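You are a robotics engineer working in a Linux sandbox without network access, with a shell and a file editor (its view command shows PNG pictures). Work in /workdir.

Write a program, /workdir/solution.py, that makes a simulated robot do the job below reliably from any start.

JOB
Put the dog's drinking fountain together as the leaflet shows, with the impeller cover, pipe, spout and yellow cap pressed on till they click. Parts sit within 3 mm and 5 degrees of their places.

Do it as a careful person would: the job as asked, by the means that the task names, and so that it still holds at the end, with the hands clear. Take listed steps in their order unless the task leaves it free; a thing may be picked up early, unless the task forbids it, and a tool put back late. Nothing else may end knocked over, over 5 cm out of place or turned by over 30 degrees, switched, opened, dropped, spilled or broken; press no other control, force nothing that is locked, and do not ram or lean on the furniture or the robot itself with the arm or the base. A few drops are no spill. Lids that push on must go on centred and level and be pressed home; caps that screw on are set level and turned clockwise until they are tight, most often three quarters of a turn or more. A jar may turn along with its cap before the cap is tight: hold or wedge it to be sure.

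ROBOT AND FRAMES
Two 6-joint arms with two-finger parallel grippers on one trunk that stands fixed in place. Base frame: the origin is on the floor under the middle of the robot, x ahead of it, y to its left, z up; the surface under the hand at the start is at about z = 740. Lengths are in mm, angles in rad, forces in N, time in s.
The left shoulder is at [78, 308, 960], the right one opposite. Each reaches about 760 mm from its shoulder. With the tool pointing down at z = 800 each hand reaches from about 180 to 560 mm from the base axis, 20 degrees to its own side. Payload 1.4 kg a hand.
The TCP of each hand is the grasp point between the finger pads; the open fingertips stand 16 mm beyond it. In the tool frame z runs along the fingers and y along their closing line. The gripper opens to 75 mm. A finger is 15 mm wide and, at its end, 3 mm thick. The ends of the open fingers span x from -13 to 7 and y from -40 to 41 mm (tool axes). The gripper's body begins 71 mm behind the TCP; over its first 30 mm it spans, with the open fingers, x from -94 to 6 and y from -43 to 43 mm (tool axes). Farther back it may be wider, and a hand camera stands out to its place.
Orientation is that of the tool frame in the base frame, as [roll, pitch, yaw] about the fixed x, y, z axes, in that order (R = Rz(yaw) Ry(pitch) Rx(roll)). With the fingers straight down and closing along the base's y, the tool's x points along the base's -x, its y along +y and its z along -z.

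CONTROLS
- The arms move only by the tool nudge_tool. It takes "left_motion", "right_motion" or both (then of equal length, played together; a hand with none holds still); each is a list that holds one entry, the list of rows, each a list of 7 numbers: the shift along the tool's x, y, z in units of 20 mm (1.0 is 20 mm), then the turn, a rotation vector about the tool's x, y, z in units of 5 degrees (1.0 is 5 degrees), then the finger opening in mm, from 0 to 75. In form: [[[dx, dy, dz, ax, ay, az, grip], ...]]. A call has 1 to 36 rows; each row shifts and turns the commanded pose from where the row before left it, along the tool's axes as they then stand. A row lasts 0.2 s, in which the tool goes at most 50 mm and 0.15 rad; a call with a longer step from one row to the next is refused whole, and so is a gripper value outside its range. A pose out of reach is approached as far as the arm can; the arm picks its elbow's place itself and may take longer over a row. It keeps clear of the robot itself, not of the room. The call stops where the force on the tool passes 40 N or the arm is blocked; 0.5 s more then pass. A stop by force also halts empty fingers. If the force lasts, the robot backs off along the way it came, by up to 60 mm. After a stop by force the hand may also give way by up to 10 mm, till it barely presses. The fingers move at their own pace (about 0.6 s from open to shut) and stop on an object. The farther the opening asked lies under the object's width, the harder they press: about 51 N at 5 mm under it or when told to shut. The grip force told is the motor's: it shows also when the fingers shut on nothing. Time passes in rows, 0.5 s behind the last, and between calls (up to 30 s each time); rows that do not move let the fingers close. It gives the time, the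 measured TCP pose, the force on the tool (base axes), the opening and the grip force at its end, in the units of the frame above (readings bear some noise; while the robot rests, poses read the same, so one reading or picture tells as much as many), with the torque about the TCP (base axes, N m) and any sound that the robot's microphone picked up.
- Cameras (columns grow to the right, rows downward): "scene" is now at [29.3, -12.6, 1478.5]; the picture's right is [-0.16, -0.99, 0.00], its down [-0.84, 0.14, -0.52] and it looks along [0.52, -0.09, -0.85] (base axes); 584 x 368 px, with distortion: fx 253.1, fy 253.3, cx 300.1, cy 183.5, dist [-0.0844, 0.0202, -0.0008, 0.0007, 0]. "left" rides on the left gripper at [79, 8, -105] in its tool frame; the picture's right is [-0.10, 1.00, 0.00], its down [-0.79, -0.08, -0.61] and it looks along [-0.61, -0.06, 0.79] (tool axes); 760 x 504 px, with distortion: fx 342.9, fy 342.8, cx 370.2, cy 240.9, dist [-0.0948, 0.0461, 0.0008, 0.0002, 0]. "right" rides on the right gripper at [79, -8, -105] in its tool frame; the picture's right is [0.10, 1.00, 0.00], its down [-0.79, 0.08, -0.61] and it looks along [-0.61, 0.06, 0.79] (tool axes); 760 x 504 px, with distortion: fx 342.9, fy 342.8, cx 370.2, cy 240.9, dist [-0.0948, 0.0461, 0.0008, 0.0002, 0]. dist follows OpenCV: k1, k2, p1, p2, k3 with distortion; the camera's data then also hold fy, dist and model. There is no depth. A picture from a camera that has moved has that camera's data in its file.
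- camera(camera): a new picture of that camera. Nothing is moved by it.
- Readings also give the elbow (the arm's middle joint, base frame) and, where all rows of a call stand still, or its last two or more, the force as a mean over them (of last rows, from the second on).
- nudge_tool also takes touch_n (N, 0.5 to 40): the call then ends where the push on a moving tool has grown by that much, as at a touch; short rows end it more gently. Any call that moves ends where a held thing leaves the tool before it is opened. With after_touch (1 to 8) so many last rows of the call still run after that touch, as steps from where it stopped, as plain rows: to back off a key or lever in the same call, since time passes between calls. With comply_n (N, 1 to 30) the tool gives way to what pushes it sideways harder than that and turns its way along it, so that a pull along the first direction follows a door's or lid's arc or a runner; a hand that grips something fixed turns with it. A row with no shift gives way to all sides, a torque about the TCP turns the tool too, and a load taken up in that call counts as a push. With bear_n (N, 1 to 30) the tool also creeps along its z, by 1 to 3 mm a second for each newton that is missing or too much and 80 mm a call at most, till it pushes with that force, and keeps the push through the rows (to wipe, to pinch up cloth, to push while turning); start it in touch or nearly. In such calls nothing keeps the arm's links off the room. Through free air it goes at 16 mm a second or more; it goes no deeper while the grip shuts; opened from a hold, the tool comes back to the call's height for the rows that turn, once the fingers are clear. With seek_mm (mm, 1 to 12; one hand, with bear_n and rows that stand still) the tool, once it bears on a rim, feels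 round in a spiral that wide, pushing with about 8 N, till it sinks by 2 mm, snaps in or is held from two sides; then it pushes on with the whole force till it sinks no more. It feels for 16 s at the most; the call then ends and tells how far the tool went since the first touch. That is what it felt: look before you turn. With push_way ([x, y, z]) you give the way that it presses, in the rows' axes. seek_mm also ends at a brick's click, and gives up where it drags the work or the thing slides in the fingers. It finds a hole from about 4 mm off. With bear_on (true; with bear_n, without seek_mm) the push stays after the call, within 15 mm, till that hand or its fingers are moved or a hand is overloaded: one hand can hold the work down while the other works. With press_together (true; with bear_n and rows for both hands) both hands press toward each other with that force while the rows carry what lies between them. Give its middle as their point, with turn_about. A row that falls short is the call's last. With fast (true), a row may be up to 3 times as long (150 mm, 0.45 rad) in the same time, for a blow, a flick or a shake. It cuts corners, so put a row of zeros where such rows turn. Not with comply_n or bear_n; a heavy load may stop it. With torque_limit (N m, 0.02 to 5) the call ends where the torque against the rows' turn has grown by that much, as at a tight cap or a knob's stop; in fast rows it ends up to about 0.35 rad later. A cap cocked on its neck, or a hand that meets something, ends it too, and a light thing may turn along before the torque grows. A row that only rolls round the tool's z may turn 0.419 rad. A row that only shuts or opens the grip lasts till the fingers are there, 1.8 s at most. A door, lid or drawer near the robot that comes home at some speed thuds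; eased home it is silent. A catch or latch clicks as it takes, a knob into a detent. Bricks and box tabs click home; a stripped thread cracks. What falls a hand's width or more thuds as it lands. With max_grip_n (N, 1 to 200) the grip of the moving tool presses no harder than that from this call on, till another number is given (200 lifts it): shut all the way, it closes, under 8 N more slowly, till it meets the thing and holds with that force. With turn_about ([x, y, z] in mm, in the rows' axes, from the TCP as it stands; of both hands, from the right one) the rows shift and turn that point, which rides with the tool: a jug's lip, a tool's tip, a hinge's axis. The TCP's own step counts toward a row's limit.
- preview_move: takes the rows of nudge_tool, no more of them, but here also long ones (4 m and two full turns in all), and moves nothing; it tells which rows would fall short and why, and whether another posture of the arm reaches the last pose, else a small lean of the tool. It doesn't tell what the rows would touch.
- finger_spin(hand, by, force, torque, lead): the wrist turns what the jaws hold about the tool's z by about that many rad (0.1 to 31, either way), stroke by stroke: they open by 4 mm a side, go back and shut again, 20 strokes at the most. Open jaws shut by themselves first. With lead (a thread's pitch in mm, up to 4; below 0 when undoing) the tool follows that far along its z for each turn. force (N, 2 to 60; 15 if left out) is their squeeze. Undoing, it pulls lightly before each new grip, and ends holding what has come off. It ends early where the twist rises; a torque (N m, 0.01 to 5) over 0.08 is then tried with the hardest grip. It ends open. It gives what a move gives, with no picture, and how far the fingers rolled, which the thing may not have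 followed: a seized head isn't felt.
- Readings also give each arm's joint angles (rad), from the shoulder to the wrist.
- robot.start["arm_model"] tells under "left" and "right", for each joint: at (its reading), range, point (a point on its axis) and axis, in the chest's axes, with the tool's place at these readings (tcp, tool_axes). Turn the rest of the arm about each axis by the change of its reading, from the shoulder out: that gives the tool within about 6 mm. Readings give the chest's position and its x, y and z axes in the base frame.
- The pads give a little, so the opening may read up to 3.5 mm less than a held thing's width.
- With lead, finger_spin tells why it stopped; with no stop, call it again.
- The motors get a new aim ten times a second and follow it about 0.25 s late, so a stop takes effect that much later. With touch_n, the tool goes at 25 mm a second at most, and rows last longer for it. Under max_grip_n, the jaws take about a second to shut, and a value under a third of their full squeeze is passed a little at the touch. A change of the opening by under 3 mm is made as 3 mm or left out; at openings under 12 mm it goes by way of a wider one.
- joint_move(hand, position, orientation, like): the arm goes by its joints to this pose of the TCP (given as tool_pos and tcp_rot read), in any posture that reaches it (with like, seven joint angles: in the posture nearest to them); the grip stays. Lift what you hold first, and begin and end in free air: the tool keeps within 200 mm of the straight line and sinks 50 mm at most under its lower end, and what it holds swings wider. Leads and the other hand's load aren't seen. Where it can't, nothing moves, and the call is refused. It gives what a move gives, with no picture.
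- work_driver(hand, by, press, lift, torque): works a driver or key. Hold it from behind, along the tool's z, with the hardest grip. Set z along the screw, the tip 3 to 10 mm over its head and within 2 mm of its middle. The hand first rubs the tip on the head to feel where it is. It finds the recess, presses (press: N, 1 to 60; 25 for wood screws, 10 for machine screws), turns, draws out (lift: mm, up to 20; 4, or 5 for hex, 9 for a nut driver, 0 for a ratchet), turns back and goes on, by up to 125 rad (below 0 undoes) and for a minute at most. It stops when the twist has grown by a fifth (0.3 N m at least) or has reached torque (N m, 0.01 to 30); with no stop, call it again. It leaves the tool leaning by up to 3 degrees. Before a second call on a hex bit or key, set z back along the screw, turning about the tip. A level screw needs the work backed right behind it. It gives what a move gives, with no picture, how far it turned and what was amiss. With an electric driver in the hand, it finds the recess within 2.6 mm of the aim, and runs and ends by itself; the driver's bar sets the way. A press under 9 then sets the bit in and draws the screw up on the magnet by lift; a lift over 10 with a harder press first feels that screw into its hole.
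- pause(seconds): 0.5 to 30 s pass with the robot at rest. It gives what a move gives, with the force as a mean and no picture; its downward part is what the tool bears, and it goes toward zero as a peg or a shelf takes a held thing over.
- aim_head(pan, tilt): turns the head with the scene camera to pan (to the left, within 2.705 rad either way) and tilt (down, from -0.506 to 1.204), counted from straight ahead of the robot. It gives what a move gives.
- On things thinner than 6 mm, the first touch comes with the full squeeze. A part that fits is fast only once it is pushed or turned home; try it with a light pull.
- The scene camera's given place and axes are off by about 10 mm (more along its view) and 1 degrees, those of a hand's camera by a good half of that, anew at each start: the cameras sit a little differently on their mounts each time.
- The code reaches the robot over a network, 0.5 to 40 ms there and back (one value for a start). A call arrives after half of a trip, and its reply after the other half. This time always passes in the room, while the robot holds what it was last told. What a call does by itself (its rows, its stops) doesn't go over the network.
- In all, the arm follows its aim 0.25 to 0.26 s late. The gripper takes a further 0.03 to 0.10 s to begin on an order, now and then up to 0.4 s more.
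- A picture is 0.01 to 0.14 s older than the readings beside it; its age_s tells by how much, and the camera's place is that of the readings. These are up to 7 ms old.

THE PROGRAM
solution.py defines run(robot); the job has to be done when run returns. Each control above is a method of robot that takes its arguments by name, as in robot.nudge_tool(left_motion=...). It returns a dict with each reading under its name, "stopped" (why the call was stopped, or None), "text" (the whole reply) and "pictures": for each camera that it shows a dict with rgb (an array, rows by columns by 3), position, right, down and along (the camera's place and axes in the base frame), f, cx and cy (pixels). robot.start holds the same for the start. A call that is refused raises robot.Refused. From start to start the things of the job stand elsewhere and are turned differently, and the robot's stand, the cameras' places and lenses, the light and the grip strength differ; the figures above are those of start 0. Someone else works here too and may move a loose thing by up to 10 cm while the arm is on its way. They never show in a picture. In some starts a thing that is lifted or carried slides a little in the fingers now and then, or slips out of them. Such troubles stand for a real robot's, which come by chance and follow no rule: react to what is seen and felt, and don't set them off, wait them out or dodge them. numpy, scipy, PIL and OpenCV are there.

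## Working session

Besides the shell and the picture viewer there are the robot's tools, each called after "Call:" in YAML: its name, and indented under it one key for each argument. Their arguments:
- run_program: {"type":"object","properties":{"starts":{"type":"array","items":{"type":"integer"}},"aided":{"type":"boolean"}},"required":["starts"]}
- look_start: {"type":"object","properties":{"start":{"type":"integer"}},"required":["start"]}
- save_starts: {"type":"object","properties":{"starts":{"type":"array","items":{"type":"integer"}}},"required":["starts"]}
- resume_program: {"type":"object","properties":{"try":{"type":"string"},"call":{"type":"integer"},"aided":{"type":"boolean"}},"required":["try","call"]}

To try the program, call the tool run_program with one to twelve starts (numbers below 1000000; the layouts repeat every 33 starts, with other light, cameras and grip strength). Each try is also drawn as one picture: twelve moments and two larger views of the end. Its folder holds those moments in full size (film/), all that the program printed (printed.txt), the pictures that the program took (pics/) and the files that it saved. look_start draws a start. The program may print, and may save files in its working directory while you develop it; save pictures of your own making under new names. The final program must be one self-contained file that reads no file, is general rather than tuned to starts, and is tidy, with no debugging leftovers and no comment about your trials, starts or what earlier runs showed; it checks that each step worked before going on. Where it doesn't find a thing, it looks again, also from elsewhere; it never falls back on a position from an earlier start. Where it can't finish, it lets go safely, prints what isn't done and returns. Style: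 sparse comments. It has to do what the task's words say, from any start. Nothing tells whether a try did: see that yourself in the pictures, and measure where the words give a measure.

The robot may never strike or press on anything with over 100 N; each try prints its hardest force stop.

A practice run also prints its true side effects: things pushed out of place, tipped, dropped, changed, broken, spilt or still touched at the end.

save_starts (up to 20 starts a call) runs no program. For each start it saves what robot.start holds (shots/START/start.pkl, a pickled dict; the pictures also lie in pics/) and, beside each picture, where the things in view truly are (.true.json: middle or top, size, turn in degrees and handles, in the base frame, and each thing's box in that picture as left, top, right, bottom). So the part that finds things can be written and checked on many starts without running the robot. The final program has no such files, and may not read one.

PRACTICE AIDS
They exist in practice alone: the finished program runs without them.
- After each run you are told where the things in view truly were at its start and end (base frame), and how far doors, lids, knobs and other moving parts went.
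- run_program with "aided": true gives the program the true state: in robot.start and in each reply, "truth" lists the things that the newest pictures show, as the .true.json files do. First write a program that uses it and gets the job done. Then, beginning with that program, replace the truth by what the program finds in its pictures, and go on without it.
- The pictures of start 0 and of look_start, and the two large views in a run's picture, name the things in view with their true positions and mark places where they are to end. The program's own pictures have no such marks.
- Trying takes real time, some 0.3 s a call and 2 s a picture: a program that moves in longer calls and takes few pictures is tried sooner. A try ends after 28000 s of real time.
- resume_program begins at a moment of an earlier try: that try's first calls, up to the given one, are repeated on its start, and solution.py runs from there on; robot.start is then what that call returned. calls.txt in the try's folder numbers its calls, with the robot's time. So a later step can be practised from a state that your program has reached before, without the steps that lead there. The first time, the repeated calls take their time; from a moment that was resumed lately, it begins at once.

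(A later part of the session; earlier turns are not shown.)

```bash
cd /workdir && cat src/f_scene.py; cat dev/lib.py; cat dev/z_debug.py; cat dev/exp_head.py; cat dev/exp.sh
```

```text
class Shot:
    """A hand camera's picture with the readings beside it."""

    def __init__(self, hand, picture, q, width):
        self.hand, self.picture, self.q, self.width = hand, picture, q, width


class Scene:
    """What is known of the table, and the ways to learn it from pictures."""
    CELL = 4.
    CORNER = np.array([200., -760.])
    GRID = CORNER + CELL * np.indices((140, 350)).transpose(1, 2, 0)

    def __init__(self, arms, pictures):
        self.tracker = Tracker()
        self.tools, self.cameras, self.white = {}, {}, {}
        for hand, arm in arms.items():
            view = View(pictures[hand])
            view.T = inv(arm.pose) @ view.T
            fit = Fit(view, Fingers(arm.width), np.eye(4), doubt(np.eye(4), 5, 5, .01, .01, view.T[:3, 3]))
            tool = self.tools[hand] = Tool(self.tracker, arm.chain, arm.q)
            T = tool.T @ inv(fit.T) @ view.T
            self.cameras[hand] = Body(self.tracker)
            self.cameras[hand].put(T, doubt(T, .3, .6, .005, .003, tool.T[:3, 3]), tool)
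        self.basin, self.boards = Body(self.tracker, BASIN), []
        self.parts = [Body(self.tracker, shape) for shape in
                      (MOTOR, IMPELLER, COVER, RING, PIPE, PLATE, FILTER, FILTER, DISH, SPOUT, CAP)]
        self.firm = self.leaflet = None

    def bodies(self):
        return [body for body in (self.basin, *self.boards, *self.parts) if body.local is not None]

    def floor(self, xy):
        z = np.full(np.shape(xy)[:-1], TABLE)
        for board in self.boards:
            z[(abs((xy - board.T[:2, 3]) @ board.T[:2, :2]) < BOARD.half).all(-1)] = TABLE + BOARD.height
        if self.basin.local is not None:
            decks = [8.] + [DECKS[part.shape] for part in self.parts if part.seated and part.shape in DECKS]
            z[norm(xy - self.basin.T[:2, 3]) < BASIN.radius] = TABLE + max(decks)
        return z

    def in_basin(self, part):
        return norm(part.centre[:2] - self.basin.T[:2, 3]) < BASIN.radius

    def view(self, shot):
        view, tool = View(shot.picture, self.white[shot.hand]), self.tools[shot.hand]
        tool.moved(shot.q)
        view.T, view.hand, view.width = self.cameras[shot.hand].T, shot.hand, shot.width
        view.cover(app(tool.T, hand_blocks(shot.width)[:-2]), 3)
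        return view

    def fit(self, view, body, T, prior):
        in_front, shapes = None, [body.shape]
        if body.parent is self.tools[view.hand]:
            back = inv(body.parent.T)
            if body.shape.soft:
                shapes = [Squashed(body.shape, inv(back @ T), min((view.width + pad) / (2 * body.shape.radius), 1))
                          for pad in (0, 1.2, 2.4)]

            def in_front(X):
                X = app(back, X)
                return (X[:, 0] > 7) | (abs(X[:, 1]) < view.width / 2 - 1.5)
        others = [other for other in self.bodies() if other is not body and other.shape is not BOARD]
        by_colour = .25 if body.parent and body.shape in (MOTOR, IMPELLER, COVER, PIPE) else .6
        fits = [Fit(view, shape, T, prior, others, in_front, by_colour) for shape in shapes]
        return max(fits, key=lambda fit: fit.score)

    def looseness(self, body):
        """How a body moves when it moves unnoticed."""
        if body.shape in (BASIN, BOARD):
            return doubt(body.T, 4, .05, .001, .02 * (body.shape is BOARD) + .001)
        spin = .05 if body.shape is PLATE else .001
        if body.home:
            return doubt(body.T, .3, .3, .003, spin)
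        if body.seated:
            return doubt(body.T, 1, 3, .03, spin)
        if body.parent:
            return doubt(body.T, 1.5, 4, .08, spin, body.parent.T[:3, 3])
        return doubt(body.T, 4, 1.5, .06, spin)

    def observe(self, view, bodies=None):
        """Fits the bodies that the view should show, and counts it against those that it doesn't."""
        camera = self.cameras[view.hand]
        for body in self.bodies() if bodies is None else bodies:
            view.T = camera.T
            if not view.faces(body.centre, body.shape.reach):
                continue
            T, loose = body.apparent(camera)[0], self.looseness(body)
            prior = body.covariance(camera) + doubt(T, .4, .4, .3 / body.shape.reach)
            fit = self.fit(view, body, T, prior + .02 * loose)
            if fit.count < 16 or fit.share < .2:
                continue
            if fit.score < .8 * max(body.seen, .5):
                fit = max(fit, self.fit(view, body, T, prior + loose), key=lambda f: f.score - .05 * (f is not fit))
            if fit.score > body.shape.likely or fit.support > .5 and fit.range < 200:
                body.absorb(fit, camera, loose)
            elif fit.share > .5 or body is self.basin and fit.count > 80:
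                body.missed += 1
        view.T = camera.T

    def recapture(self, part, view, *falls):
        """Looks for a held or seated part that may have slid or tipped; a ring may hang on what it should go over."""
        middle, camera = shift(*part.shape.middle), self.cameras[view.hand]
        may_hang = part.seated and part.shape is RING
        leans = [(0, 0), (.22, 0), (.45, 0)] + [(.42, 5), (.63, 11)] * may_hang
        turns = [(a, b, aside) for b, aside in leans for a in np.arange(8 if b else 1) * np.pi / 4]
        best = part.shape.sure - .18 * may_hang if part.missed else part.seen + .04, None
        for z in (0, -9, 9, *falls):
            for a, b, aside in turns:
                tipped = middle @ turn(2, a) @ shift(aside, 0, 0) @ turn(1, b) @ turn(2, -a) @ inv(middle)
                T = shift(0, 0, z) @ part.apparent(camera)[0] @ tipped
                fit = self.fit(view, part, T, doubt(T, 2.5, 3.5, .07, pivot=app(T, part.shape.middle)))
                if fit.score - .1 * b > best[0] and fit.share > .3:
                    best = fit.score - .1 * b, fit.T
        if best[1] is not None:
            part.put(best[1], doubt(best[1], 2, 3, .05), part.parent)
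            self.observe(view, [part])

    def paint(self, shots, colours, z):
        """Maps over the table of how much these colours show at height z."""
        X = np.dstack([self.GRID, np.full(self.GRID.shape[:2], z)])
        total, count = 0, .3
        for shot in shots:
            view = self.view(shot)
            if 'sky' not in colours:
                view.cover(app(self.basin.T, BASIN.drum())[None], 1)
            i, shown = view.index(view.project(X))[0], view.shows(X)
            weight = shown * (400 / norm(X - view.T[:3, 3])) ** 2
            total = total + weight * np.array([view.maps[CHANNEL[colour]].ravel()[i] / 255 for colour in colours])
            count = count + weight
        return total / count

    def balance(self, shots):
        """Takes each camera's white from the bright part of the table."""
        X = np.dstack([self.GRID, np.full(self.GRID.shape[:2], TABLE)])[30:110:2, 60:-60:2].reshape(-1, 3)
        for hand in HANDS:
            views = [View(shot.picture) for shot in shots if shot.hand == hand]
            rgb = np.vstack([view.image.reshape(-1, 3)[view.index(view.project(X[view.shows(X)]))[0]]
                             for view in views])
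            low, high = np.percentile(rgb.min(1), [65, 92])
            self.white[hand] = np.median(rgb[(rgb.min(1) >= low) & (rgb.min(1) <= high)], 0)

    def find_basin(self, shots):
        sky = ndimage.gaussian_filter(self.paint(shots, ['sky'], TABLE + 50)[0], 45 / self.CELL)
        T = BASIN.resting(self.GRID[np.unravel_index(sky.argmax(), sky.shape)], TABLE)
        self.basin.put(T, doubt(T, 25, .05, .001))
        self.basin.seen = 0.
        for shot in sorted(shots, key=lambda shot: -Outline(self.view(shot), BASIN, T).count):
            self.observe(self.view(shot), [self.basin])
        return self.basin.seen > BASIN.likely

    def follow_basin(self, view):
        """Searches round about for a basin that is not where it was."""
        T = self.basin.T
        fits = [self.fit(view, self.basin, shift(x, y, 0) @ T, doubt(T, 20, .5, .003))
                for x in range(-90, 91, 45) for y in range(-90, 91, 45)]
        fit = max(fits, key=lambda fit: fit.score * (fit.count > 60))
        if fit.score > BASIN.sure and fit.count > 60:
            self.basin.put(BASIN.resting(fit.T[:2, 3], TABLE, T[:3, :3]), doubt(T, 4, .05, .001))
            self.observe(view)

    def find_boards(self, shots):
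        wood, bare = self.paint(shots, ['wood', 'table'], TABLE + BOARD.height / 2)
        around, yaws, scores = self.CELL * (np.indices((101, 101)).T - 50)[..., ::-1], np.arange(-90, 90, 3) * DEG, []
        for yaw in yaws:
            out = (abs(around @ turn(2, yaw)[:2, :2]) - BOARD.half).max(-1)
            kernel = np.clip(-out / 4, -1, 1) * np.where(abs(out) < 20, 1, .2 * (out < 0))
            scores.append(cv2.filter2D(wood, -1, kernel / kernel.clip(0).sum(), borderType=cv2.BORDER_CONSTANT))
        scores = np.array(scores)
        while scores.max() > .3:
            k, i, j = np.unravel_index(scores.argmax(), scores.shape)
            scores[:, norm(self.GRID - self.GRID[i, j]) < 240] = 0
            T = shift(*self.GRID[i, j], TABLE) @ turn(2, yaws[k])
            self.boards.append(Body(self.tracker, BOARD))
            self.boards[-1].put(T, doubt(T, 4, .05, .001, .03))
        covered = (self.floor(self.GRID) > TABLE) | (norm(self.GRID - self.basin.T[:2, 3]) < 125)
        labels = ndimage.label(ndimage.binary_erosion((bare > .6) | ndimage.binary_dilation(covered, iterations=4),
                                                      iterations=9))[0]
        self.firm = np.isin(labels, labels[covered & (labels > 0)]) & (self.GRID[..., 0] < self.basin.T[0, 3] + 60)
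        for shot in shots:
            self.observe(self.view(shot))

    def find_leaflet(self, shots):
        start = shift(*self.basin.T[:3, 3])
        behind = start @ shift(170, 0, 0)
        views = sorted(map(self.view, shots), key=lambda view: -Outline(view, LEAFLET, behind).count)[:3]
        best = .3
        for x in range(110, 270, 40):
            for y in range(-120, 121, 60):
                T, scores = start @ shift(x, y, 0), []
                for view, spread in zip(views, (22, 5, 5)):
                    fit = Fit(view, LEAFLET, T, doubt(T, spread, 1, .01, .04), [self.basin])
                    T = fit.T
                    scores.append(fit.score)
                    if fit.score < .7 * best:
                        break
                if sum(scores) / 3 > best:
                    best, self.leaflet = sum(scores) / 3, aligned(shift(0, 0, TABLE - T[2, 3]) @ T)

    def sweep(self, view, shape, R, wanted):
        """How well the view shows the shape, turned by R, resting on each half cell that is wanted."""
        scores = np.zeros([2 * n for n in wanted.shape], np.float32)
        offsets = self.CELL / 2 * np.indices((20, 20)).reshape(2, -1).T
        colours = list({channel for channel in shape.lathes[0].paint if channel})
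        for i, j in np.argwhere(wanted.reshape(-1, 10, wanted.shape[1] // 10, 10).any((1, 3))) * 10:
            xy = self.GRID[i, j] + offsets
            places, middle = np.c_[xy, self.floor(xy)], np.r_[xy.mean(0), TABLE + 5]
            pixels = view.index(view.project(places + shape.middle))[0][view.shows(places + shape.middle)]
            if norm(middle - view.T[:3, 3]) > 680 or not len(pixels) or \
                    min(view.maps[channel].ravel()[pixels].max() for channel in colours) < 90:
                continue
            line = Outline(view, shape, shape.resting(middle[:2], middle[2], R), in_front=lambda X: True)
            if line.share > .5:
                keep = np.random.default_rng(0).permutation(len(line.X))[:90]
                edges, paint = line.match(view.project(np.float32(line.X[keep] + (places - middle)[:, None])), keep)
                scores[2 * i:2 * i + 20, 2 * j:2 * j + 20] = (edges * (.15 + paint)).reshape(20, 20)
        return ndimage.maximum_filter(scores, 5)

    def attitudes(self, shape, odd):
        """Turns in which the shape may rest on a level surface: upright, or else the odd ones."""
        if not odd:
            return [np.eye(3)]
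        lying = [(turn(2, yaw) @ turn(1, shape.lying))[:3, :3] for yaw in np.arange(12) * np.pi / 6]
        return lying * (shape not in (PLATE, DISH)) + [DOWN] * (shape not in (PIPE, RING))

    def guesses(self, shape, xy, odd):
        """Poses with covariances that a part near xy may have, also where it rides on a board's edge."""
        found, spin = [], .2 if shape is PLATE else .001
        for R in self.attitudes(shape, odd):
            lying = abs(R[2, 2]) < .5
            for yaw in np.arange(6) * np.pi / 6 if shape is PLATE else [0]:
                T = shape.resting(xy, self.floor(xy), R @ turn(2, yaw)[:3, :3])
                along, lean = (3, .17) if lying else (1.5, min(.04, 1 / shape.radius))
                found.append((T, doubt(T, 3, along, lean, spin, app(T, shape.middle))))
                for board in self.boards * (not lying):
                    local = (xy - board.T[:2, 3]) @ board.T[:2, :2]
                    out = abs(local) - BOARD.half
                    if -7 < out.max() < shape.radius - 3:
                        way = unit(board.T[:3, :2] @ (np.sign(local) * np.clip(out - out.max() + 6, 0, 6)))
                        angle = np.arcsin(min(BOARD.height / (shape.radius + max(out.max(), 2)), .6))
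                        T = shape.resting(xy, TABLE, rod(np.cross(UP, way) * angle) @ T[:3, :3])
                        found.append((T, doubt(T, 3, 2, angle / 3, spin, app(T, shape.middle))))
        return found

    def judge(self, part, xy, views, odd):
        """The best of those poses by the views that show the place best: score, pose, covariance."""
        X = np.r_[xy, TABLE + 15] + 15 * np.vstack([np.eye(3), -np.eye(3)])
        hidden = [BASIN.hides(app(inv(self.basin.T), view.T[:3, 3]), app(inv(self.basin.T), X), 1) for view in views]
        quality = [(view.shows(X) & ~h).mean() ** 2 / norm(X[0] - view.T[:3, 3]) for view, h in zip(views, hidden)]
        views = [views[i] for i in np.argsort(quality)[::-1][:3] if quality[i] > .45 * max(quality)]
        usual = [Outline(view, part.shape, part.shape.resting(xy, self.floor(xy))).total for view in views]
        best = 0, None, None
        for T, prior in self.guesses(part.shape, xy, odd):
            scores, spread = [], prior
            for view, total in zip(views, usual):
                fit = self.fit(view, part, T, spread)
                richness = min(((fit.total + 3) / (total + 3)) ** .7, 1.1)
                scores.append(fit.score * richness * min(fit.share / .5, 1) - .004 * fit.surprise - .04 * odd)
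                if np.mean(scores) < .75 * best[0]:
                    break
                if fit.score:
                    T = fit.T
                    spread = np.linalg.inv(np.linalg.inv(spread) + fit.information / 6) + doubt(T, 1.5, 1.5, .01)
            if scores and np.mean(scores) > best[0]:
< truncated lines 267-303 >
...      fine = wanted.repeat(2, 0).repeat(2, 1)
        for odd in (False, True):
            turns = self.attitudes(part.shape, odd)[::-2]
            scores = np.max([np.sort([self.sweep(view, part.shape, R, wanted) for view in views], 0)[-3:].mean(0)
                             for R in turns], 0)
            scores = ndimage.gaussian_filter(scores, 1) * fine
            top = scores.max()
            for _ in range(4):
                i, j = np.unravel_index(scores.argmax(), scores.shape)
                if scores[i, j] <= .7 * top:
                    break
                xy = self.CORNER + self.CELL / 2 * np.array([i, j])
                for trial in (False, True):
                    score, T, prior = self.judge(part, xy, views, trial)
                    score += .3 * (scores[i, j] - top)
                    best = max(best, (score, T, prior), key=lambda found: found[0])
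                    if score > part.shape.sure + .1:
                        break
                scores[max(i - 10, 0):i + 11, max(j - 10, 0):j + 11] = 0
            if best[0] > part.shape.sure:
                break
        if best[0] > least:
            part.put(*best[1:])
            part.seen = best[0]
        return best[0] > least

    def near_boards(self, margin):
        out = [(abs((self.GRID - board.T[:2, 3]) @ board.T[:2, :2]) - BOARD.half).max(-1) for board in self.boards]
        return np.min(out, 0) < margin if len(out) == 2 else np.ones(self.GRID.shape[:2], bool)

    def survey(self, shots, parts, margin):
        views = [self.view(shot) for shot in shots]
        order = (RING, SPOUT, CAP, FILTER, DISH, PLATE, MOTOR, COVER, IMPELLER, PIPE)
        for part in sorted(parts, key=lambda part: order.index(part.shape)):
            self.find(part, views, self.near_boards(margin / 2 if part.shape is PIPE else margin))
        doubtful = [part for part in parts if part.local is None or part.seen < part.shape.sure]
        for shot in shots:
            self.observe(self.view(shot))
        return doubtful
import sys,pickle,json,glob,time,os
sys.path.insert(0,'/workdir/dev')
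import numpy as np,cv2
np.set_printoptions(suppress=True,precision=2,linewidth=200)
for f in sorted(glob.glob('/workdir/src/[a-z]_*.py')): exec(compile(open(f).read(),f,'exec'))
from mont import mont
from truth import things
NAMES={'fountain basin':BASIN,'pump motor':MOTOR,'pump impeller':IMPELLER,'impeller cover':COVER,'foam ring':RING,'riser pipe':PIPE,'filter plate':PLATE,'carbon filter':FILTER,'drinking dish':DISH,'dome spout':SPOUT,'spout cap':CAP}
def tool(r,h): return frame(Rotation.from_euler('xyz',r[h+'_tcp_rot']).as_matrix(),r[h+'_tool_pos'])
def loadpic(path):
    j=json.load(open(path+'.json'));j['rgb']=cv2.imread(path+'.png')[:,:,::-1].copy();return j
class B0:
    def __init__(s,shape,T,tilt=0):s.shape=shape;s.T=T;s.tilt=tilt
def truebodies(s):
    return [B0(NAMES[t['name']],frame(rod([0,0,t['yaw']*DEG]),np.array(t['centre'])-NAMES[t['name']].middle),t['tilt']) for t in things(s%33) if t['name'] in NAMES]
def draw(v,items,f=1,box=None,mask=False):
    im=v.rgb.copy()
    if mask: im[v.open==0]=im[v.open==0]//2+np.array([60,0,60],np.uint8)
    x0,y0,x1,y1=box or(0,0,im.shape[1],im.shape[0])
    M=np.array([[f,0,(0.5-x0)*f-0.5],[0,f,(0.5-y0)*f-0.5]])
    im=cv2.warpAffine(im,M,(int((x1-x0)*f),int((y1-y0)*f)),flags=cv2.INTER_CUBIC)
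    for o in items:
        for p,e in zip(o.u@M[:,:2].T+M[:,2],o.edge):
            if e:cv2.circle(im,(int(p[0]*16),int(p[1]*16)),12,(255,0,0),-1,cv2.LINE_AA,4)
    return np.ascontiguousarray(im[::-1,::-1])
def calib(pic,T,w):
    v=View(pic);M0=inv(T)@v.T;v.T=M0;L=lever(-M0[:3,3]);f=Fit(v,Fingers(w),np.eye(4),L@np.diag([5.]*3+[.01]*3)**2@L.T);return M0,inv(f.T)@M0
def surveyset(d):
    """list of (hand, picture, tool pose, width, mount) from a run's pics folder"""
    out=[];s=int(d.split('start')[-1]);st=pickle.load(open(f'/workdir/shots/{s%33}/start.pkl','rb'));M={}
    for h in HANDS:
        M0=inv(tool(st,h))@View(st['pictures'][h]).T;p=loadpic(f'{d}/pics/000_{h}');T=View(p).T@inv(M0);M[h]=M0,calib(p,T,75)[1]
    for f in sorted(glob.glob(d+'/pics/*.png')):
        h=f[:-4].split('_')[-1]
        if h in HANDS:
            p=loadpic(f[:-4]);out.append((h,p,frame(Rotation.from_matrix(np.c_[p['right'],p['down'],p['along']]).as_matrix(),p['position'])@inv(M[h][0]),75 if '/000_' in f else 0,M[h][1]))
    return s,st,out
class FakeArm:
    def __init__(s,st,h,T):s.chain=Chain(st,h);s.pose=T;s.q=s.chain.ik(T)[0];s.width=75.
def scene_of(d):
    s,st,out=surveyset(d);arms={h:FakeArm(st,h,[o for o in out if o[0]==h][0][2]) for h in HANDS}
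    sc=Scene(arms,{h:[o for o in out if o[0]==h][0][1] for h in HANDS})
    return s,sc,[Shot(h,p,arms[h].chain.ik(T)[0],w) for h,p,T,w,M in out]
def calls(d):
    """calls.pkl with a 'file' for each camera call"""
    d=d if d.startswith('/') or d.startswith('runs') else 'runs/'+d
    L=pickle.load(open(d+'/calls.pkl','rb'));fs=sorted((f for f in glob.glob(d+'/pics/*.png') if '/000_' not in f),key=lambda f:int(os.path.basename(f).split('_')[0]));k=0
    for h,p in L[0][2]['pictures'].items():p['file']=f'{d}/pics/000_{h}.png'
    for name,kw,r in L[1:]:
        if name=='camera':
            r['pictures'][kw['camera']]['file']=fs[k];k+=1
    return L
def rgb_of(L,n):
    return cv2.imread(list(L[n][2]['pictures'].values())[0]['file'])[:,:,::-1].copy()
SH={s.name:s for s in list(NAMES.values())+[BOARD]}
def looked(L,n):
    """view, bodies and in_front at a logged look"""
    r=L[n][2];st=r['_state'];p=dict(r['pictures'][st['hand']],rgb=rgb_of(L,n));v=View(p,st['white']);v.T=st['cam'];v.cover(app(st['tool'],hand_blocks(st['width'])[:-2]),3)
    bs=[]
    for name,T,size,how,missed in st['bodies']:
        b=B0(SH[name],T);b.how=how;b.missed=missed;b.size=size;b.A=shift(*size*(app(T,b.shape.middle)-v.T[:3,3]))@T;bs.append(b)
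    back=inv(st['tool'])
    def front(X):
        X=app(back,X);return (X[:,0]>7)|(abs(X[:,1])<st['width']/2-1.5)
    return v,bs,front
def refit(v,bs,front,b,sd=1):
    return Fit(v,b.shape,b.A,doubt(b.T,sd,sd,.015),[o for o in bs if o is not b and o.shape is not BOARD],front if b.how=='held' else None)
def scene_at(L,n):
    """a Scene rebuilt from a logged look: scene, view, and truth by body"""
    v,bs,front=looked(L,n);st=L[n][2]['_state'];sc=Scene.__new__(Scene);sc.tracker=Tracker();h=v.hand=st['hand'];v.width=st['width']
    ch=Chain(L[0][2],h);t=Tool(sc.tracker,ch,ch.ik(st['tool'])[0]);sc.tracker.P*=1e-4;sc.tools={h:t};c=Body(sc.tracker);c.put(v.T,np.eye(6)*1e-8,t);sc.cameras={h:c}
    sc.boards=[];sc.parts=[];sc.leaflet=None;sc.white={h:st['white']};th=L[n][2].get('truth') or [];th=th.get('things',[]) if isinstance(th,dict) else th;tr={}
    for b in bs:
        B=Body(sc.tracker,b.shape);B.put(b.T,doubt(b.T,.7,.7,.01),t if b.how=='held' else sc.basin if b.how=='seated' else None);B.size=b.size;B.missed=b.missed;B.how=b.how
        if b.shape is BASIN:sc.basin=B
        else:(sc.boards if b.shape is BOARD else sc.parts).append(B)
        c=[x for x in th if NAMES.get(x['name']) is b.shape]
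        if c:tr[B]=min(c,key=lambda x:norm(B.centre-x['centre']))
    return sc,v,tr


# ================================================================ DEV ONLY
import pickle as _pk, time as _tm, traceback as _tb, sys as _sys, os as _os
cv2.setNumThreads(1)
np.set_printoptions(suppress=True, precision=1, linewidth=220)
_LOG = []; _OUT = [None]; _JOB = [None]
_N = {'fountain basin': BASIN, 'pump motor': MOTOR, 'pump impeller': IMPELLER, 'impeller cover': COVER, 'foam ring': RING, 'riser pipe': PIPE, 'filter plate': PLATE, 'carbon filter': FILTER, 'drinking dish': DISH, 'dome spout': SPOUT, 'spout cap': CAP}
def _say(*a):
    print(*a, file=_OUT[0], flush=True)
class _Rec:
    def __init__(s, robot):
        s.robot = robot; s.start = robot.start; s.Refused = robot.Refused; s.n = 0; s.truth = None
        _LOG.append(('start', {}, s.strip(robot.start)))
    def strip(s, r):
        r = dict(r); r['pictures'] = {k: {a: b for a, b in v.items() if a != 'rgb'} for k, v in (r.get('pictures') or {}).items()}; return r
    def __getattr__(s, name):
        def f(**kw):
            s.n += 1
            try: r = getattr(s.robot, name)(**kw)
            except s.Refused as e: _say('  REFUSED', e); raise
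            j = _JOB[0]; e = s.strip(r)
            if j: e['_aim'] = {h: a.aim.copy() for h, a in j.arms.items()}; e['_sag'] = {h: a.sag.copy() for h, a in j.arms.items()}
            _LOG.append((name, kw, e)); s.truth = r.get('truth')
            odd = {k: v for k, v in r.items() if k in ('stopped', 'heard') and v or 'out of reach' in k}
            if odd: _say('  #%d' % s.n, odd)
            return r
        return f
def _wrap(cls, name, after=None, before=None):
    f = getattr(cls, name)
    def g(self, *a, **k):
        if before: before(self, *a)
        r = f(self, *a, **k)
        if after: after(self, r, *a)
        return r
    setattr(cls, name, g)
def _now(): return '#%d t%.0f' % (_JOB[0].link.robot.n, _JOB[0].link.reading['time_s'])
def _true(body):
    th = _JOB[0].link.robot.truth
    th = th.get('things', []) if isinstance(th, dict) else th or []
    c = [t for t in th if _N.get(t['name']) is body.shape]
    return min(c, key=lambda t: norm(body.centre - t['centre'])) if c else None
def _desc(b):
    if b.local is None: return b.shape.name + ' none'
    t = _true(b)
    return '%s %s t%.1f s%.2f%s' % (b.shape.name.split()[-1], b.centre, tilt(b.T) / DEG, b.seen, ' MISS%d' % b.missed if b.missed else '') + (' true%s t%d' % (t['centre'] - b.centre, t['tilt']) if t else '')
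_CUR = [None]; _ABS = []; _FIT = {}
_Z = {MOTOR: 22, IMPELLER: 32.5, COVER: 48, RING: 44, PIPE: 90, PLATE: 78, FILTER: 79, DISH: 99, SPOUT: 130, CAP: 144}
def _trueoff(p):
    a, b = _true(p), _true(_JOB[0].scene.basin)
    return a and b and 'r%.0f z%.0f t%d' % (abs(norm(np.subtract(a['centre'], b['centre'])[:2]) - 52 * (p.shape is FILTER)), a['centre'][2] - 740 - _Z[p.shape], a['tilt'])
_wrap(Body, 'absorb', lambda s, r, fit, *a: _FIT.__setitem__(s, '%.0f/%.0f' % (100 * fit.support, 100 * fit.colour)))
_wrap(Body, 'absorb', lambda s, r, fit, *a: _ABS.append('%s%.0f%s' % (s.shape.name.split()[-1][:3], 100 * fit.score, '!%d' % r if r > 16 else '')))
def _looked(s, v):
    _LOG[-1][2]['_state'] = dict(hand=s.hand, cam=v.T, tool=s.tool.T, width=v.width, white=s.scene.white[s.hand], bodies=[(b.shape.name, b.T, b.size, 'held' if b is s.load else 'seated' if b.parent else 'loose', b.missed) for b in s.scene.bodies()])
    p = _CUR[0]; o = _desc(p) if p is not None else ''
    if p is not None and p.local is not None and p.parent is not None and norm(p.centre[:2] - s.scene.basin.T[:2, 3]) < 70:
        h = s.planner.host(p); o += ' seat%s' % between(s.planner.seat(p), p.T)[:3]
        a, b = _true(p), _true(h)
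        if a and b: o += ' relerr%s' % (np.array(a['centre']) - b['centre'] - p.centre + h.centre)
    _say('  look', _now(), 'w%.1f' % s.arm.width, o, '|', ' '.join(_ABS), *['-' + b.shape.name.split()[-1][:3] for b in s.scene.bodies() if b.missed]); _ABS.clear()
_wrap(Hands, 'look', _looked, lambda s: _ABS.clear())
_wrap(Job, 'assemble', None, lambda s, p: (_CUR.__setitem__(0, p), _say('==', p.shape.name, _now())))
_wrap(Hands, 'survey', lambda s, r: _say('survey', _now(), 'cpu %.0f' % _tm.process_time(), '; '.join(_desc(b) for b in [s.scene.basin] + s.scene.parts), [t.x[:6] / DEG for t in s.scene.tools.values()]))
_wrap(Planner, 'plan', lambda s, m, p: _say(' plan', m.hand, 'cost %.1f' % m.cost, m.hand and 'lean %.0f' % np.degrees(np.arccos(-m.grasp[2, 2])), 'seat' if m.spot is None else m.spot[:3, 3]))
_wrap(Scene, 'find', lambda s, r, p, *a: _CUR[0] is not None and _say(' find', _desc(p)))
_wrap(Scene, 'recapture', lambda s, r, p, *a: _say(' recapture', _desc(p)))
_wrap(Scene, 'settle', lambda s, r, p, *a: _say(' settle', _desc(p)))
def _state(s):
    T = s.tool.truly(s.arm.q); p = s.load
    return '%s F%s' % (_now(), s.arm.read('ft_force')) + (' w%.1f off%s tilt%.1f' % (s.arm.width, between(s.planner.seat(p), T @ p.local)[:3], tilt(T @ p.local) / DEG) if p is not None and norm(p.centre[:2] - s.scene.basin.T[:2, 3]) < 70 else '')
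_wrap(Hands, 'slide', lambda s, r, T, step=0, free=True: free or _say('  slid', _state(s), 'miss', between(T, s.tool.T)[:3]))
_wrap(Arm, 'push', lambda s, r, q, f: _say('  push', f, _state(_JOB[0])))
_wrap(Arm, 'relax', lambda s, r: _say('  relax', _state(_JOB[0])))
_wrap(Trouble, '__init__', lambda s, r, *a: _say(' TROUBLE', *a, _JOB[0] and _now()))
_wrap(Arm, 'learn_stops', lambda s, r, q, m: abs(m).max() > .045 and _say(' STOPS', _now(), 100 * m, 100 * s.chain.limits[3]))
_wrap(Hands, 'tour', None, lambda s: _say(' tour', _now()))
_wrap(Job, 'tamp', None, lambda s, p: _say(' TAMP', _now()))
_wrap(Job, 'wiggle', None, lambda s, *a: _say(' WIGGLE', _now()))
_wrap(Job, 'park', None, lambda s, *a: _say(' park', _now(), *[x[:3, 3] for x in a if x is not None]))
_wrap(Job, 'take', lambda s, r, p: _say(' took', _now(), 'w%.1f' % s.arm.width))
_wrap(Job, 'release', None, lambda s, p: _say(' release', _now()))
_wrap(Body, 'tie', None, lambda p, *a: _say(' OK', _now(), _desc(p), between(_JOB[0].planner.seat(p), p.T)[:3], _FIT.get(p), 'TRUE', _trueoff(p)))
_wrap(Scene, 'follow_basin', lambda s, r, v: _say(' BASIN', _desc(s.basin)))
_init = Job.__init__
def _init2(s, robot): _init(s, robot); _JOB[0] = s
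Job.__init__ = _init2
_run = run
def run(robot):
    _OUT[0] = open(_os.environ.get('DEVLOG', 'log.txt'), 'w')
    try: _run(_Rec(robot))
    except Exception as e:
        _say(_tb.format_exc()); print('ERR', repr(e)[:100], _CUR[0] and _CUR[0].shape.name)
    finally:
        if 'DEVLOG' not in _os.environ: _pk.dump(_LOG, open('calls.pkl', 'wb'))
        _say('end cpu %.0f' % _tm.process_time(), _JOB[0] and _now())

import pickle
WHAT = ('pipe', 'plate')
np.set_printoptions(suppress=True, precision=1, linewidth=200)
class R2:
    def __init__(s, robot, st): s.r = robot; s.start = {**st, **robot.start}; s.Refused = robot.Refused
    def __getattr__(s, k): return getattr(s.r, k)
def setup(robot, run, n, hand):
    L = pickle.load(open(f'/workdir/runs/{run}/calls.pkl', 'rb'))
    link = Link(R2(robot, L[0][2])); arm = Arm.__new__(Arm)
    link.robot.start = L[0][2]; arm.__init__(link, hand); link.reading = L[n][2]
    arm.aim, arm.sag, arm.synced = L[n + 1][2]['_aim'][hand], L[n + 1][2]['_sag'][hand], True
    arm.grip = L[n][1][hand + '_motion'][0][-1][6]
    def show(tag):
        th = robot.camera(camera='scene').get('truth')
        th = th.get('things', []) if isinstance(th, dict) else th or []
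        print(tag, 'F', arm.read('ft_force'), 'w%.1f' % arm.width, *('%s %s t%s y%d' % (t['name'].split()[-1], [int(c) for c in t['centre']], t['tilt'], t['yaw']) for t in th if t['name'].split()[-1] in WHAT))
    return arm, show
#!/bin/bash
cd /workdir; cat src/[a-d]_*.py dev/exp_head.py - > solution.py; python3 -m py_compile solution.py
```

```bash
cd /workdir && tail -30 solution.py; cat runs/046_start314/printed.txt; sed -n 265,305p src/f_scene.py; cat dev/p15.py | head -50
```

```text
    def picture(self, hand):
        return self.call('camera', camera=hand)['pictures'][hand]

import pickle
WHAT = ('pipe', 'plate')
np.set_printoptions(suppress=True, precision=1, linewidth=200)
class R2:
    def __init__(s, robot, st): s.r = robot; s.start = {**st, **robot.start}; s.Refused = robot.Refused
    def __getattr__(s, k): return getattr(s.r, k)
def setup(robot, run, n, hand):
    L = pickle.load(open(f'/workdir/runs/{run}/calls.pkl', 'rb'))
    link = Link(R2(robot, L[0][2])); arm = Arm.__new__(Arm)
    link.robot.start = L[0][2]; arm.__init__(link, hand); link.reading = L[n][2]
    arm.aim, arm.sag, arm.synced = L[n + 1][2]['_aim'][hand], L[n + 1][2]['_sag'][hand], True
    arm.grip = L[n][1][hand + '_motion'][0][-1][6]
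    def show(tag):
        th = robot.camera(camera='scene').get('truth')
        th = th.get('things', []) if isinstance(th, dict) else th or []
        print(tag, 'F', arm.read('ft_force'), 'w%.1f' % arm.width, *('%s %s t%s y%d' % (t['name'].split()[-1], [int(c) for c in t['centre']], t['tilt'], t['yaw']) for t in th if t['name'].split()[-1] in WHAT))
    return arm, show
WHAT = ('basin', 'motor')
def run(robot):
    arm, show = setup(robot, '045_start314', 75, 'right'); T = arm.pose; show('0')
    c = T[:3, 3]; z = c[2]
    for a in (12, -12, 12, -12, 0):
        q, room = arm.chain.ik(shift(*c) @ shift(0, 0, 3) @ turn(2, a * DEG) @ shift(*-c) @ T)
        with suppress(Trouble): arm.push(q, 6 * UP)
        show('%d room%.2f dz%.1f' % (a, room, arm.pose[2, 3] - z))
        if arm.pose[2, 3] > z + 8: break
    arm.relax(); show('relax')
0 F [ 0.2 -0.1  0.9] w41.0 basin [383, -41, 786] t0 y176 motor [382, -41, 765] t10 y124
12 room0.60 dz1.5 F [ 0.1 -0.2 -9.3] w41.0 basin [383, -41, 786] t0 y178 motor [382, -41, 765] t10 y135
-12 room0.47 dz13.1 F [-2.1 -1.4 -1.1] w41.0 basin [379, -40, 786] t0 y171 motor [389, -34, 778] t12 y112
relax F [-2.8 -2.9 -0.7] w41.0 basin [379, -40, 786] t0 y171 motor [388, -34, 778] t12 y112
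                    spread = np.linalg.inv(np.linalg.inv(spread) + fit.information / 6) + doubt(T, 1.5, 1.5, .01)
            if scores and np.mean(scores) > best[0]:
                best = np.mean(scores), T, prior
        return best

    def settle(self, part, view, least=0.):
        """Decides by a near view how a loose part rests, searching round about if it has moved; tells if it is seen."""
        xy, tracked = part.centre[:2], 0 if part.missed else part.seen
        if tracked and self.in_basin(part):
            return True
        score, T, prior = max((self.judge(part, xy, [view], odd) for odd in (False, True)), key=lambda found: found[0])
        if max(score, tracked) < part.shape.sure:
            if not self.find(part, [view], norm(self.GRID - xy) < 150, max(least, tracked)):
                return tracked > 0
        elif part.missed or score > (tracked + .02 if tilt(part.T) < 40 * DEG else .6 * tracked) \
                and T[:3, 2] @ part.T[:3, 2] < np.cos(8 * DEG if tilt(part.T) < 40 * DEG else 30 * DEG):
            part.put(T, prior)
        else:
            return True
        self.observe(view, [part])
        return True

    def free(self, part):
        """Cells in which no other thing stands; the basin counts as open once the part has been carried."""
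        cells = np.ones(self.GRID.shape[:2], bool)
        if self.leaflet is not None:
            local = (self.GRID - self.leaflet[:2, 3]) @ self.leaflet[:2, :2]
            cells = (local[..., 0] < 0) | (abs(local[..., 1]) > 215 + local[..., 0])
        for other in self.bodies():
            if other is not part and other.shape is not BOARD and other.parent is None:
                distance = norm(self.GRID - other.centre[:2])
                cells &= (distance > other.shape.radius + .4 * part.shape.radius) | \
                    (other is self.basin and part.carried) & (distance < 88 - .4 * part.shape.radius)
        return cells

    def find(self, part, views, wanted, least=0.):
        """Searches these views for a loose part among the wanted cells."""
        wanted, least, best = wanted & self.free(part), max(least, part.shape.likely), (0, None, None)
        fine = wanted.repeat(2, 0).repeat(2, 1)
        for odd in (False, True):
            turns = self.attitudes(part.shape, odd)[::-2]
from sub import *
rep('h_job','''        """The hand's pose, by height, that brings the load over a spot or over its seat."""''','''        """The hand's pose, by height and twist, that brings the load over a spot or over its seat."""''')
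rep('h_job','''        def pose(height):
            return shift(0, 0, height) @ (self.planner.seat(part) if spot is None else spot) @ spin @ inv(part.local)
''','''        def pose(height, twist=0.):
            place = self.planner.seat(part) if spot is None else spot
            return shift(0, 0, height) @ place @ turn(2, twist) @ spin @ inv(part.local)
''')
cut('src/h_job.py','    def thread(self','    def push_on(','''    def wiggle(self, goal, gap):
        """Twists a part that binds on the pipe to and fro under a light push, till it gives."""
        height = self.tool.T[2, 3]
        with suppress(Trouble):
            for twist in (12, -12, 12, -12, 0):
                q, room = self.tool.joints(goal(gap - 3, twist * DEG))
                if room > 0 and self.tool.T[2, 3] > height - 8:
                    self.arm.push(q, -6 * UP)
                    self.tool.moved(self.arm.q)
            self.arm.relax()
        self.tool.moved(self.arm.q)

    def thread(self, part, goal):
        """Lowers a part down the pipe in stages, till it is home or binds; tells if it is on the pipe."""
        top, holdups, stuck = STEPS[part.shape].stroke - 4, 0, False
        while holdups < 2 and self.offset(part)[1] > 4:
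            gap = self.offset(part)[1]
            if gap < top:
                self.arm.fingers(0, 5)  # lightly held, it can swing in line with the pipe
            if stuck and gap >= top:
                self.wiggle(goal, gap)
            else:
                self.press(part, goal(max(gap - 14, 0)), -5, STEPS[part.shape].push)
            part.loosen(.2 * self.scene.looseness(part))
            self.check_load()
            stuck = self.offset(part)[1] > gap - 5
            if stuck:
                holdups += 1
                with suppress(Trouble):
                    self.slide(goal(self.offset(part)[1]), 6, False)
        return self.offset(part)[1] < top

''')
```

```bash
cd /workdir && grep -n "== yellow" -A70 runs/045_start316/log.txt | cut -c1-210 | head -120
```

```text
296:== yellow cap #389 t397
297- plan right cost 3.1 lean 90 [ 424.  -268.   759.9]
298-  look #391 t408 w33.7 cap [ 456.3 -239.6  747.4] t90.1 s0.72 true[-1.3 -0.4  3.6] t90 | boa88 dis45 spo78 cap72
299- settle cap [ 455.9 -240.2  746.7] t87.0 s0.65 true[-0.9  0.2  4.3] t90
300- plan right cost 3.2 lean 56 [249.8 -24.9 744.5]
301-  look #393 t418 w33.7 cap [ 456.2 -240.5  745.6] t87.0 s0.68 true[-1.2  0.5  5.4] t90 | boa87 dis50 spo76 cap68
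302- settle cap [ 456.3 -240.6  746. ] t90.7 s0.74 true[-1.3  0.6  5. ] t90
303- plan right cost 4.2 lean 90 [ 424.  -268.   759.9]
304-  look #395 t427 w33.7 cap [ 456.1 -240.5  746. ] t90.4 s0.76 true[-1.1  0.5  5. ] t90 | boa88 dis47 spo76 cap76
305- settle cap [ 456.1 -240.5  746. ] t90.4 s0.76 true[-1.1  0.5  5. ] t90
306- plan right cost 4.2 lean 90 [ 424.  -268.   759.9]
307-  look #398 t441 w33.7 cap [ 455.2 -240.1  750.2] t90.0 s0.77 true[-0.2  0.1  0.8] t90 | boa83 cap77
308-  look #400 t442 w33.7 cap [ 455.  -239.9  751.3] t89.7 s0.63 true[-0.  -0.1 -0.3] t90 | boa73 cap63
309-  look #402 t443 w33.7 cap [ 455.  -239.9  751.2] t89.7 s0.58 true[ 0.  -0.1 -0.2] t90 | boa80 cap58
310- took #403 t444 w20.4
311-  #404 {'stopped': 'stopped in row 3 (right hand): the held thing left the tool; the commanded pose is now the measured one'}
312- TROUBLE stopped in row 3 (right hand): the held thing left the tool; the commanded pose is now the measured one #404 t445
313-  look #411 t454 w34.0 cap [ 457.8 -238.8  748. ] t0.0 s0.58 MISS2 true[127.2 -38.2   3. ] t90 | boa88 dis48 spo75 -cap
314- find cap [ 586.7 -276.4  749.1] t84.7 s0.77 true[-1.7 -0.6  1.9] t90
315- settle cap [ 586.7 -276.7  748.9] t85.2 s0.81 true[-1.7 -0.3  2.1] t90
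316- plan None cost inf None seat
317-  look #413 t464 w34.0 cap [ 587.1 -277.   748.5] t85.4 s0.54 true[-2.1 -0.   2.5] t90 | boa89 dis55 spo73 cap54
318- settle cap [ 586.6 -279.   748.5] t80.0 s0.48 true[-1.6  2.   2.5] t90
319- plan None cost inf None seat
320-  look #415 t472 w34.0 cap [ 586.2 -279.1  748.9] t79.4 s0.47 true[-1.2  2.1  2.1] t90 | boa90 dis59 spo76 cap47
321- settle cap [ 586.7 -277.1  748.6] t85.6 s0.58 true[-1.7  0.1  2.4] t90
322- plan None cost inf None seat
323-  look #417 t480 w34.0 cap [ 586.9 -277.   748.5] t85.9 s0.57 true[-1.9 -0.   2.5] t90 | boa89 dis54 spo75 cap57
324- settle cap [ 586.9 -277.   748.5] t85.9 s0.57 true[-1.9 -0.   2.5] t90
325- plan None cost inf None seat
326- TROUBLE there is no way to take it #417 t480
327-  look #421 t493 w34.0 cap [ 586.9 -277.   748.5] t86.2 s0.58 true[-1.9  0.   2.5] t90 | boa88 dis58 spo77 cap58
328- settle cap [ 586.9 -277.   748.5] t86.2 s0.58 true[-1.9  0.   2.5] t90
329- plan None cost inf None seat
330-  look #423 t501 w34.0 cap [ 587.  -277.1  748.4] t86.5 s0.59 true[-2.   0.1  2.6] t90 | boa91 dis59 spo76 cap59
331- settle cap [ 587.  -277.1  748.4] t86.5 s0.59 true[-2.   0.1  2.6] t90
332- plan None cost inf None seat
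333- TROUBLE there is no way to take it #423 t501
334-  look #427 t513 w34.0 cap [ 587.1 -277.1  748.4] t86.5 s0.56 true[-2.1  0.1  2.6] t90 | boa91 dis56 spo77 cap56
335- settle cap [ 585.2 -279.   749.7] t79.1 s0.48 true[-0.2  2.   1.3] t90
336- plan None cost inf None seat
337-  look #429 t522 w34.0 cap [ 585.  -279.3  749.8] t79.6 s0.51 true[0.  2.3 1.2] t90 | boa89 dis59 spo73 cap51
338- settle cap [ 586.2 -278.4  748.9] t90.1 s0.60 true[-1.2  1.4  2.1] t90
339- plan None cost inf None seat
340-  look #431 t530 w34.0 cap [ 587.  -277.8  748.1] t87.4 s0.57 true[-2.   0.8  2.9] t90 | boa92 dis59 spo75 cap57
341- settle cap [ 587.  -277.8  748.1] t87.4 s0.57 true[-2.   0.8  2.9] t90
342- plan None cost inf None seat
343- TROUBLE there is no way to take it #431 t530
344-  look #435 t543 w34.0 cap [ 587.1 -277.5  748. ] t86.8 s0.57 true[-2.1  0.5  3. ] t90 | boa92 dis58 spo76 cap57
345- settle cap [ 587.1 -277.5  748. ] t86.8 s0.57 true[-2.1  0.5  3. ] t90
346- plan None cost inf None seat
347-  look #437 t551 w34.0 cap [ 587.4 -277.6  747.8] t86.5 s0.59 true[-2.4  0.6  3.2] t90 | boa89 dis56 spo75 cap59
348- settle cap [ 587.4 -277.6  747.8] t86.5 s0.59 true[-2.4  0.6  3.2] t90
349- plan None cost inf None seat
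350- TROUBLE there is no way to take it #437 t551
351-  look #441 t564 w34.0 cap [ 587.5 -277.5  747.6] t86.6 s0.57 true[-2.5  0.5  3.4] t90 | boa89 dis60 spo76 cap57
352- settle cap [ 587.5 -277.5  747.6] t86.6 s0.57 true[-2.5  0.5  3.4] t90
353- plan None cost inf None seat
354-  look #443 t572 w34.0 cap [ 587.7 -277.5  747.5] t86.4 s0.53 true[-2.7  0.5  3.5] t90 | boa88 dis57 spo76 cap53
355- settle cap [ 587.8 -279.   747.4] t80.2 s0.48 true[-2.8  2.   3.6] t90
356- plan None cost inf None seat
357-  look #445 t580 w34.0 cap [ 587.4 -279.4  747.4] t81.1 s0.49 true[-2.4  2.4  3.6] t90 | boa90 dis58 spo76 cap49
358- settle cap [ 587.4 -279.4  747.4] t81.1 s0.49 true[-2.4  2.4  3.6] t90
359- plan None cost inf None seat
360- TROUBLE there is no way to take it #445 t580
361-  look #449 t592 w34.0 cap [ 586.6 -279.3  748.2] t80.8 s0.49 true[-1.6  2.3  2.8] t90 | boa90 dis57 spo77 cap49
362- settle cap [ 586.8 -278.1  748.5] t93.2 s0.60 true[-1.8  1.1  2.5] t90
363- plan None cost inf None seat
364-  look #451 t601 w34.0 cap [ 587.4 -277.4  748. ] t88.5 s0.57 true[-2.4  0.4  3. ] t90 | boa88 dis60 spo77 cap57
365- settle cap [ 587.4 -277.4  748. ] t88.5 s0.57 true[-2.4  0.4  3. ] t90
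366- plan None cost inf None seat
```

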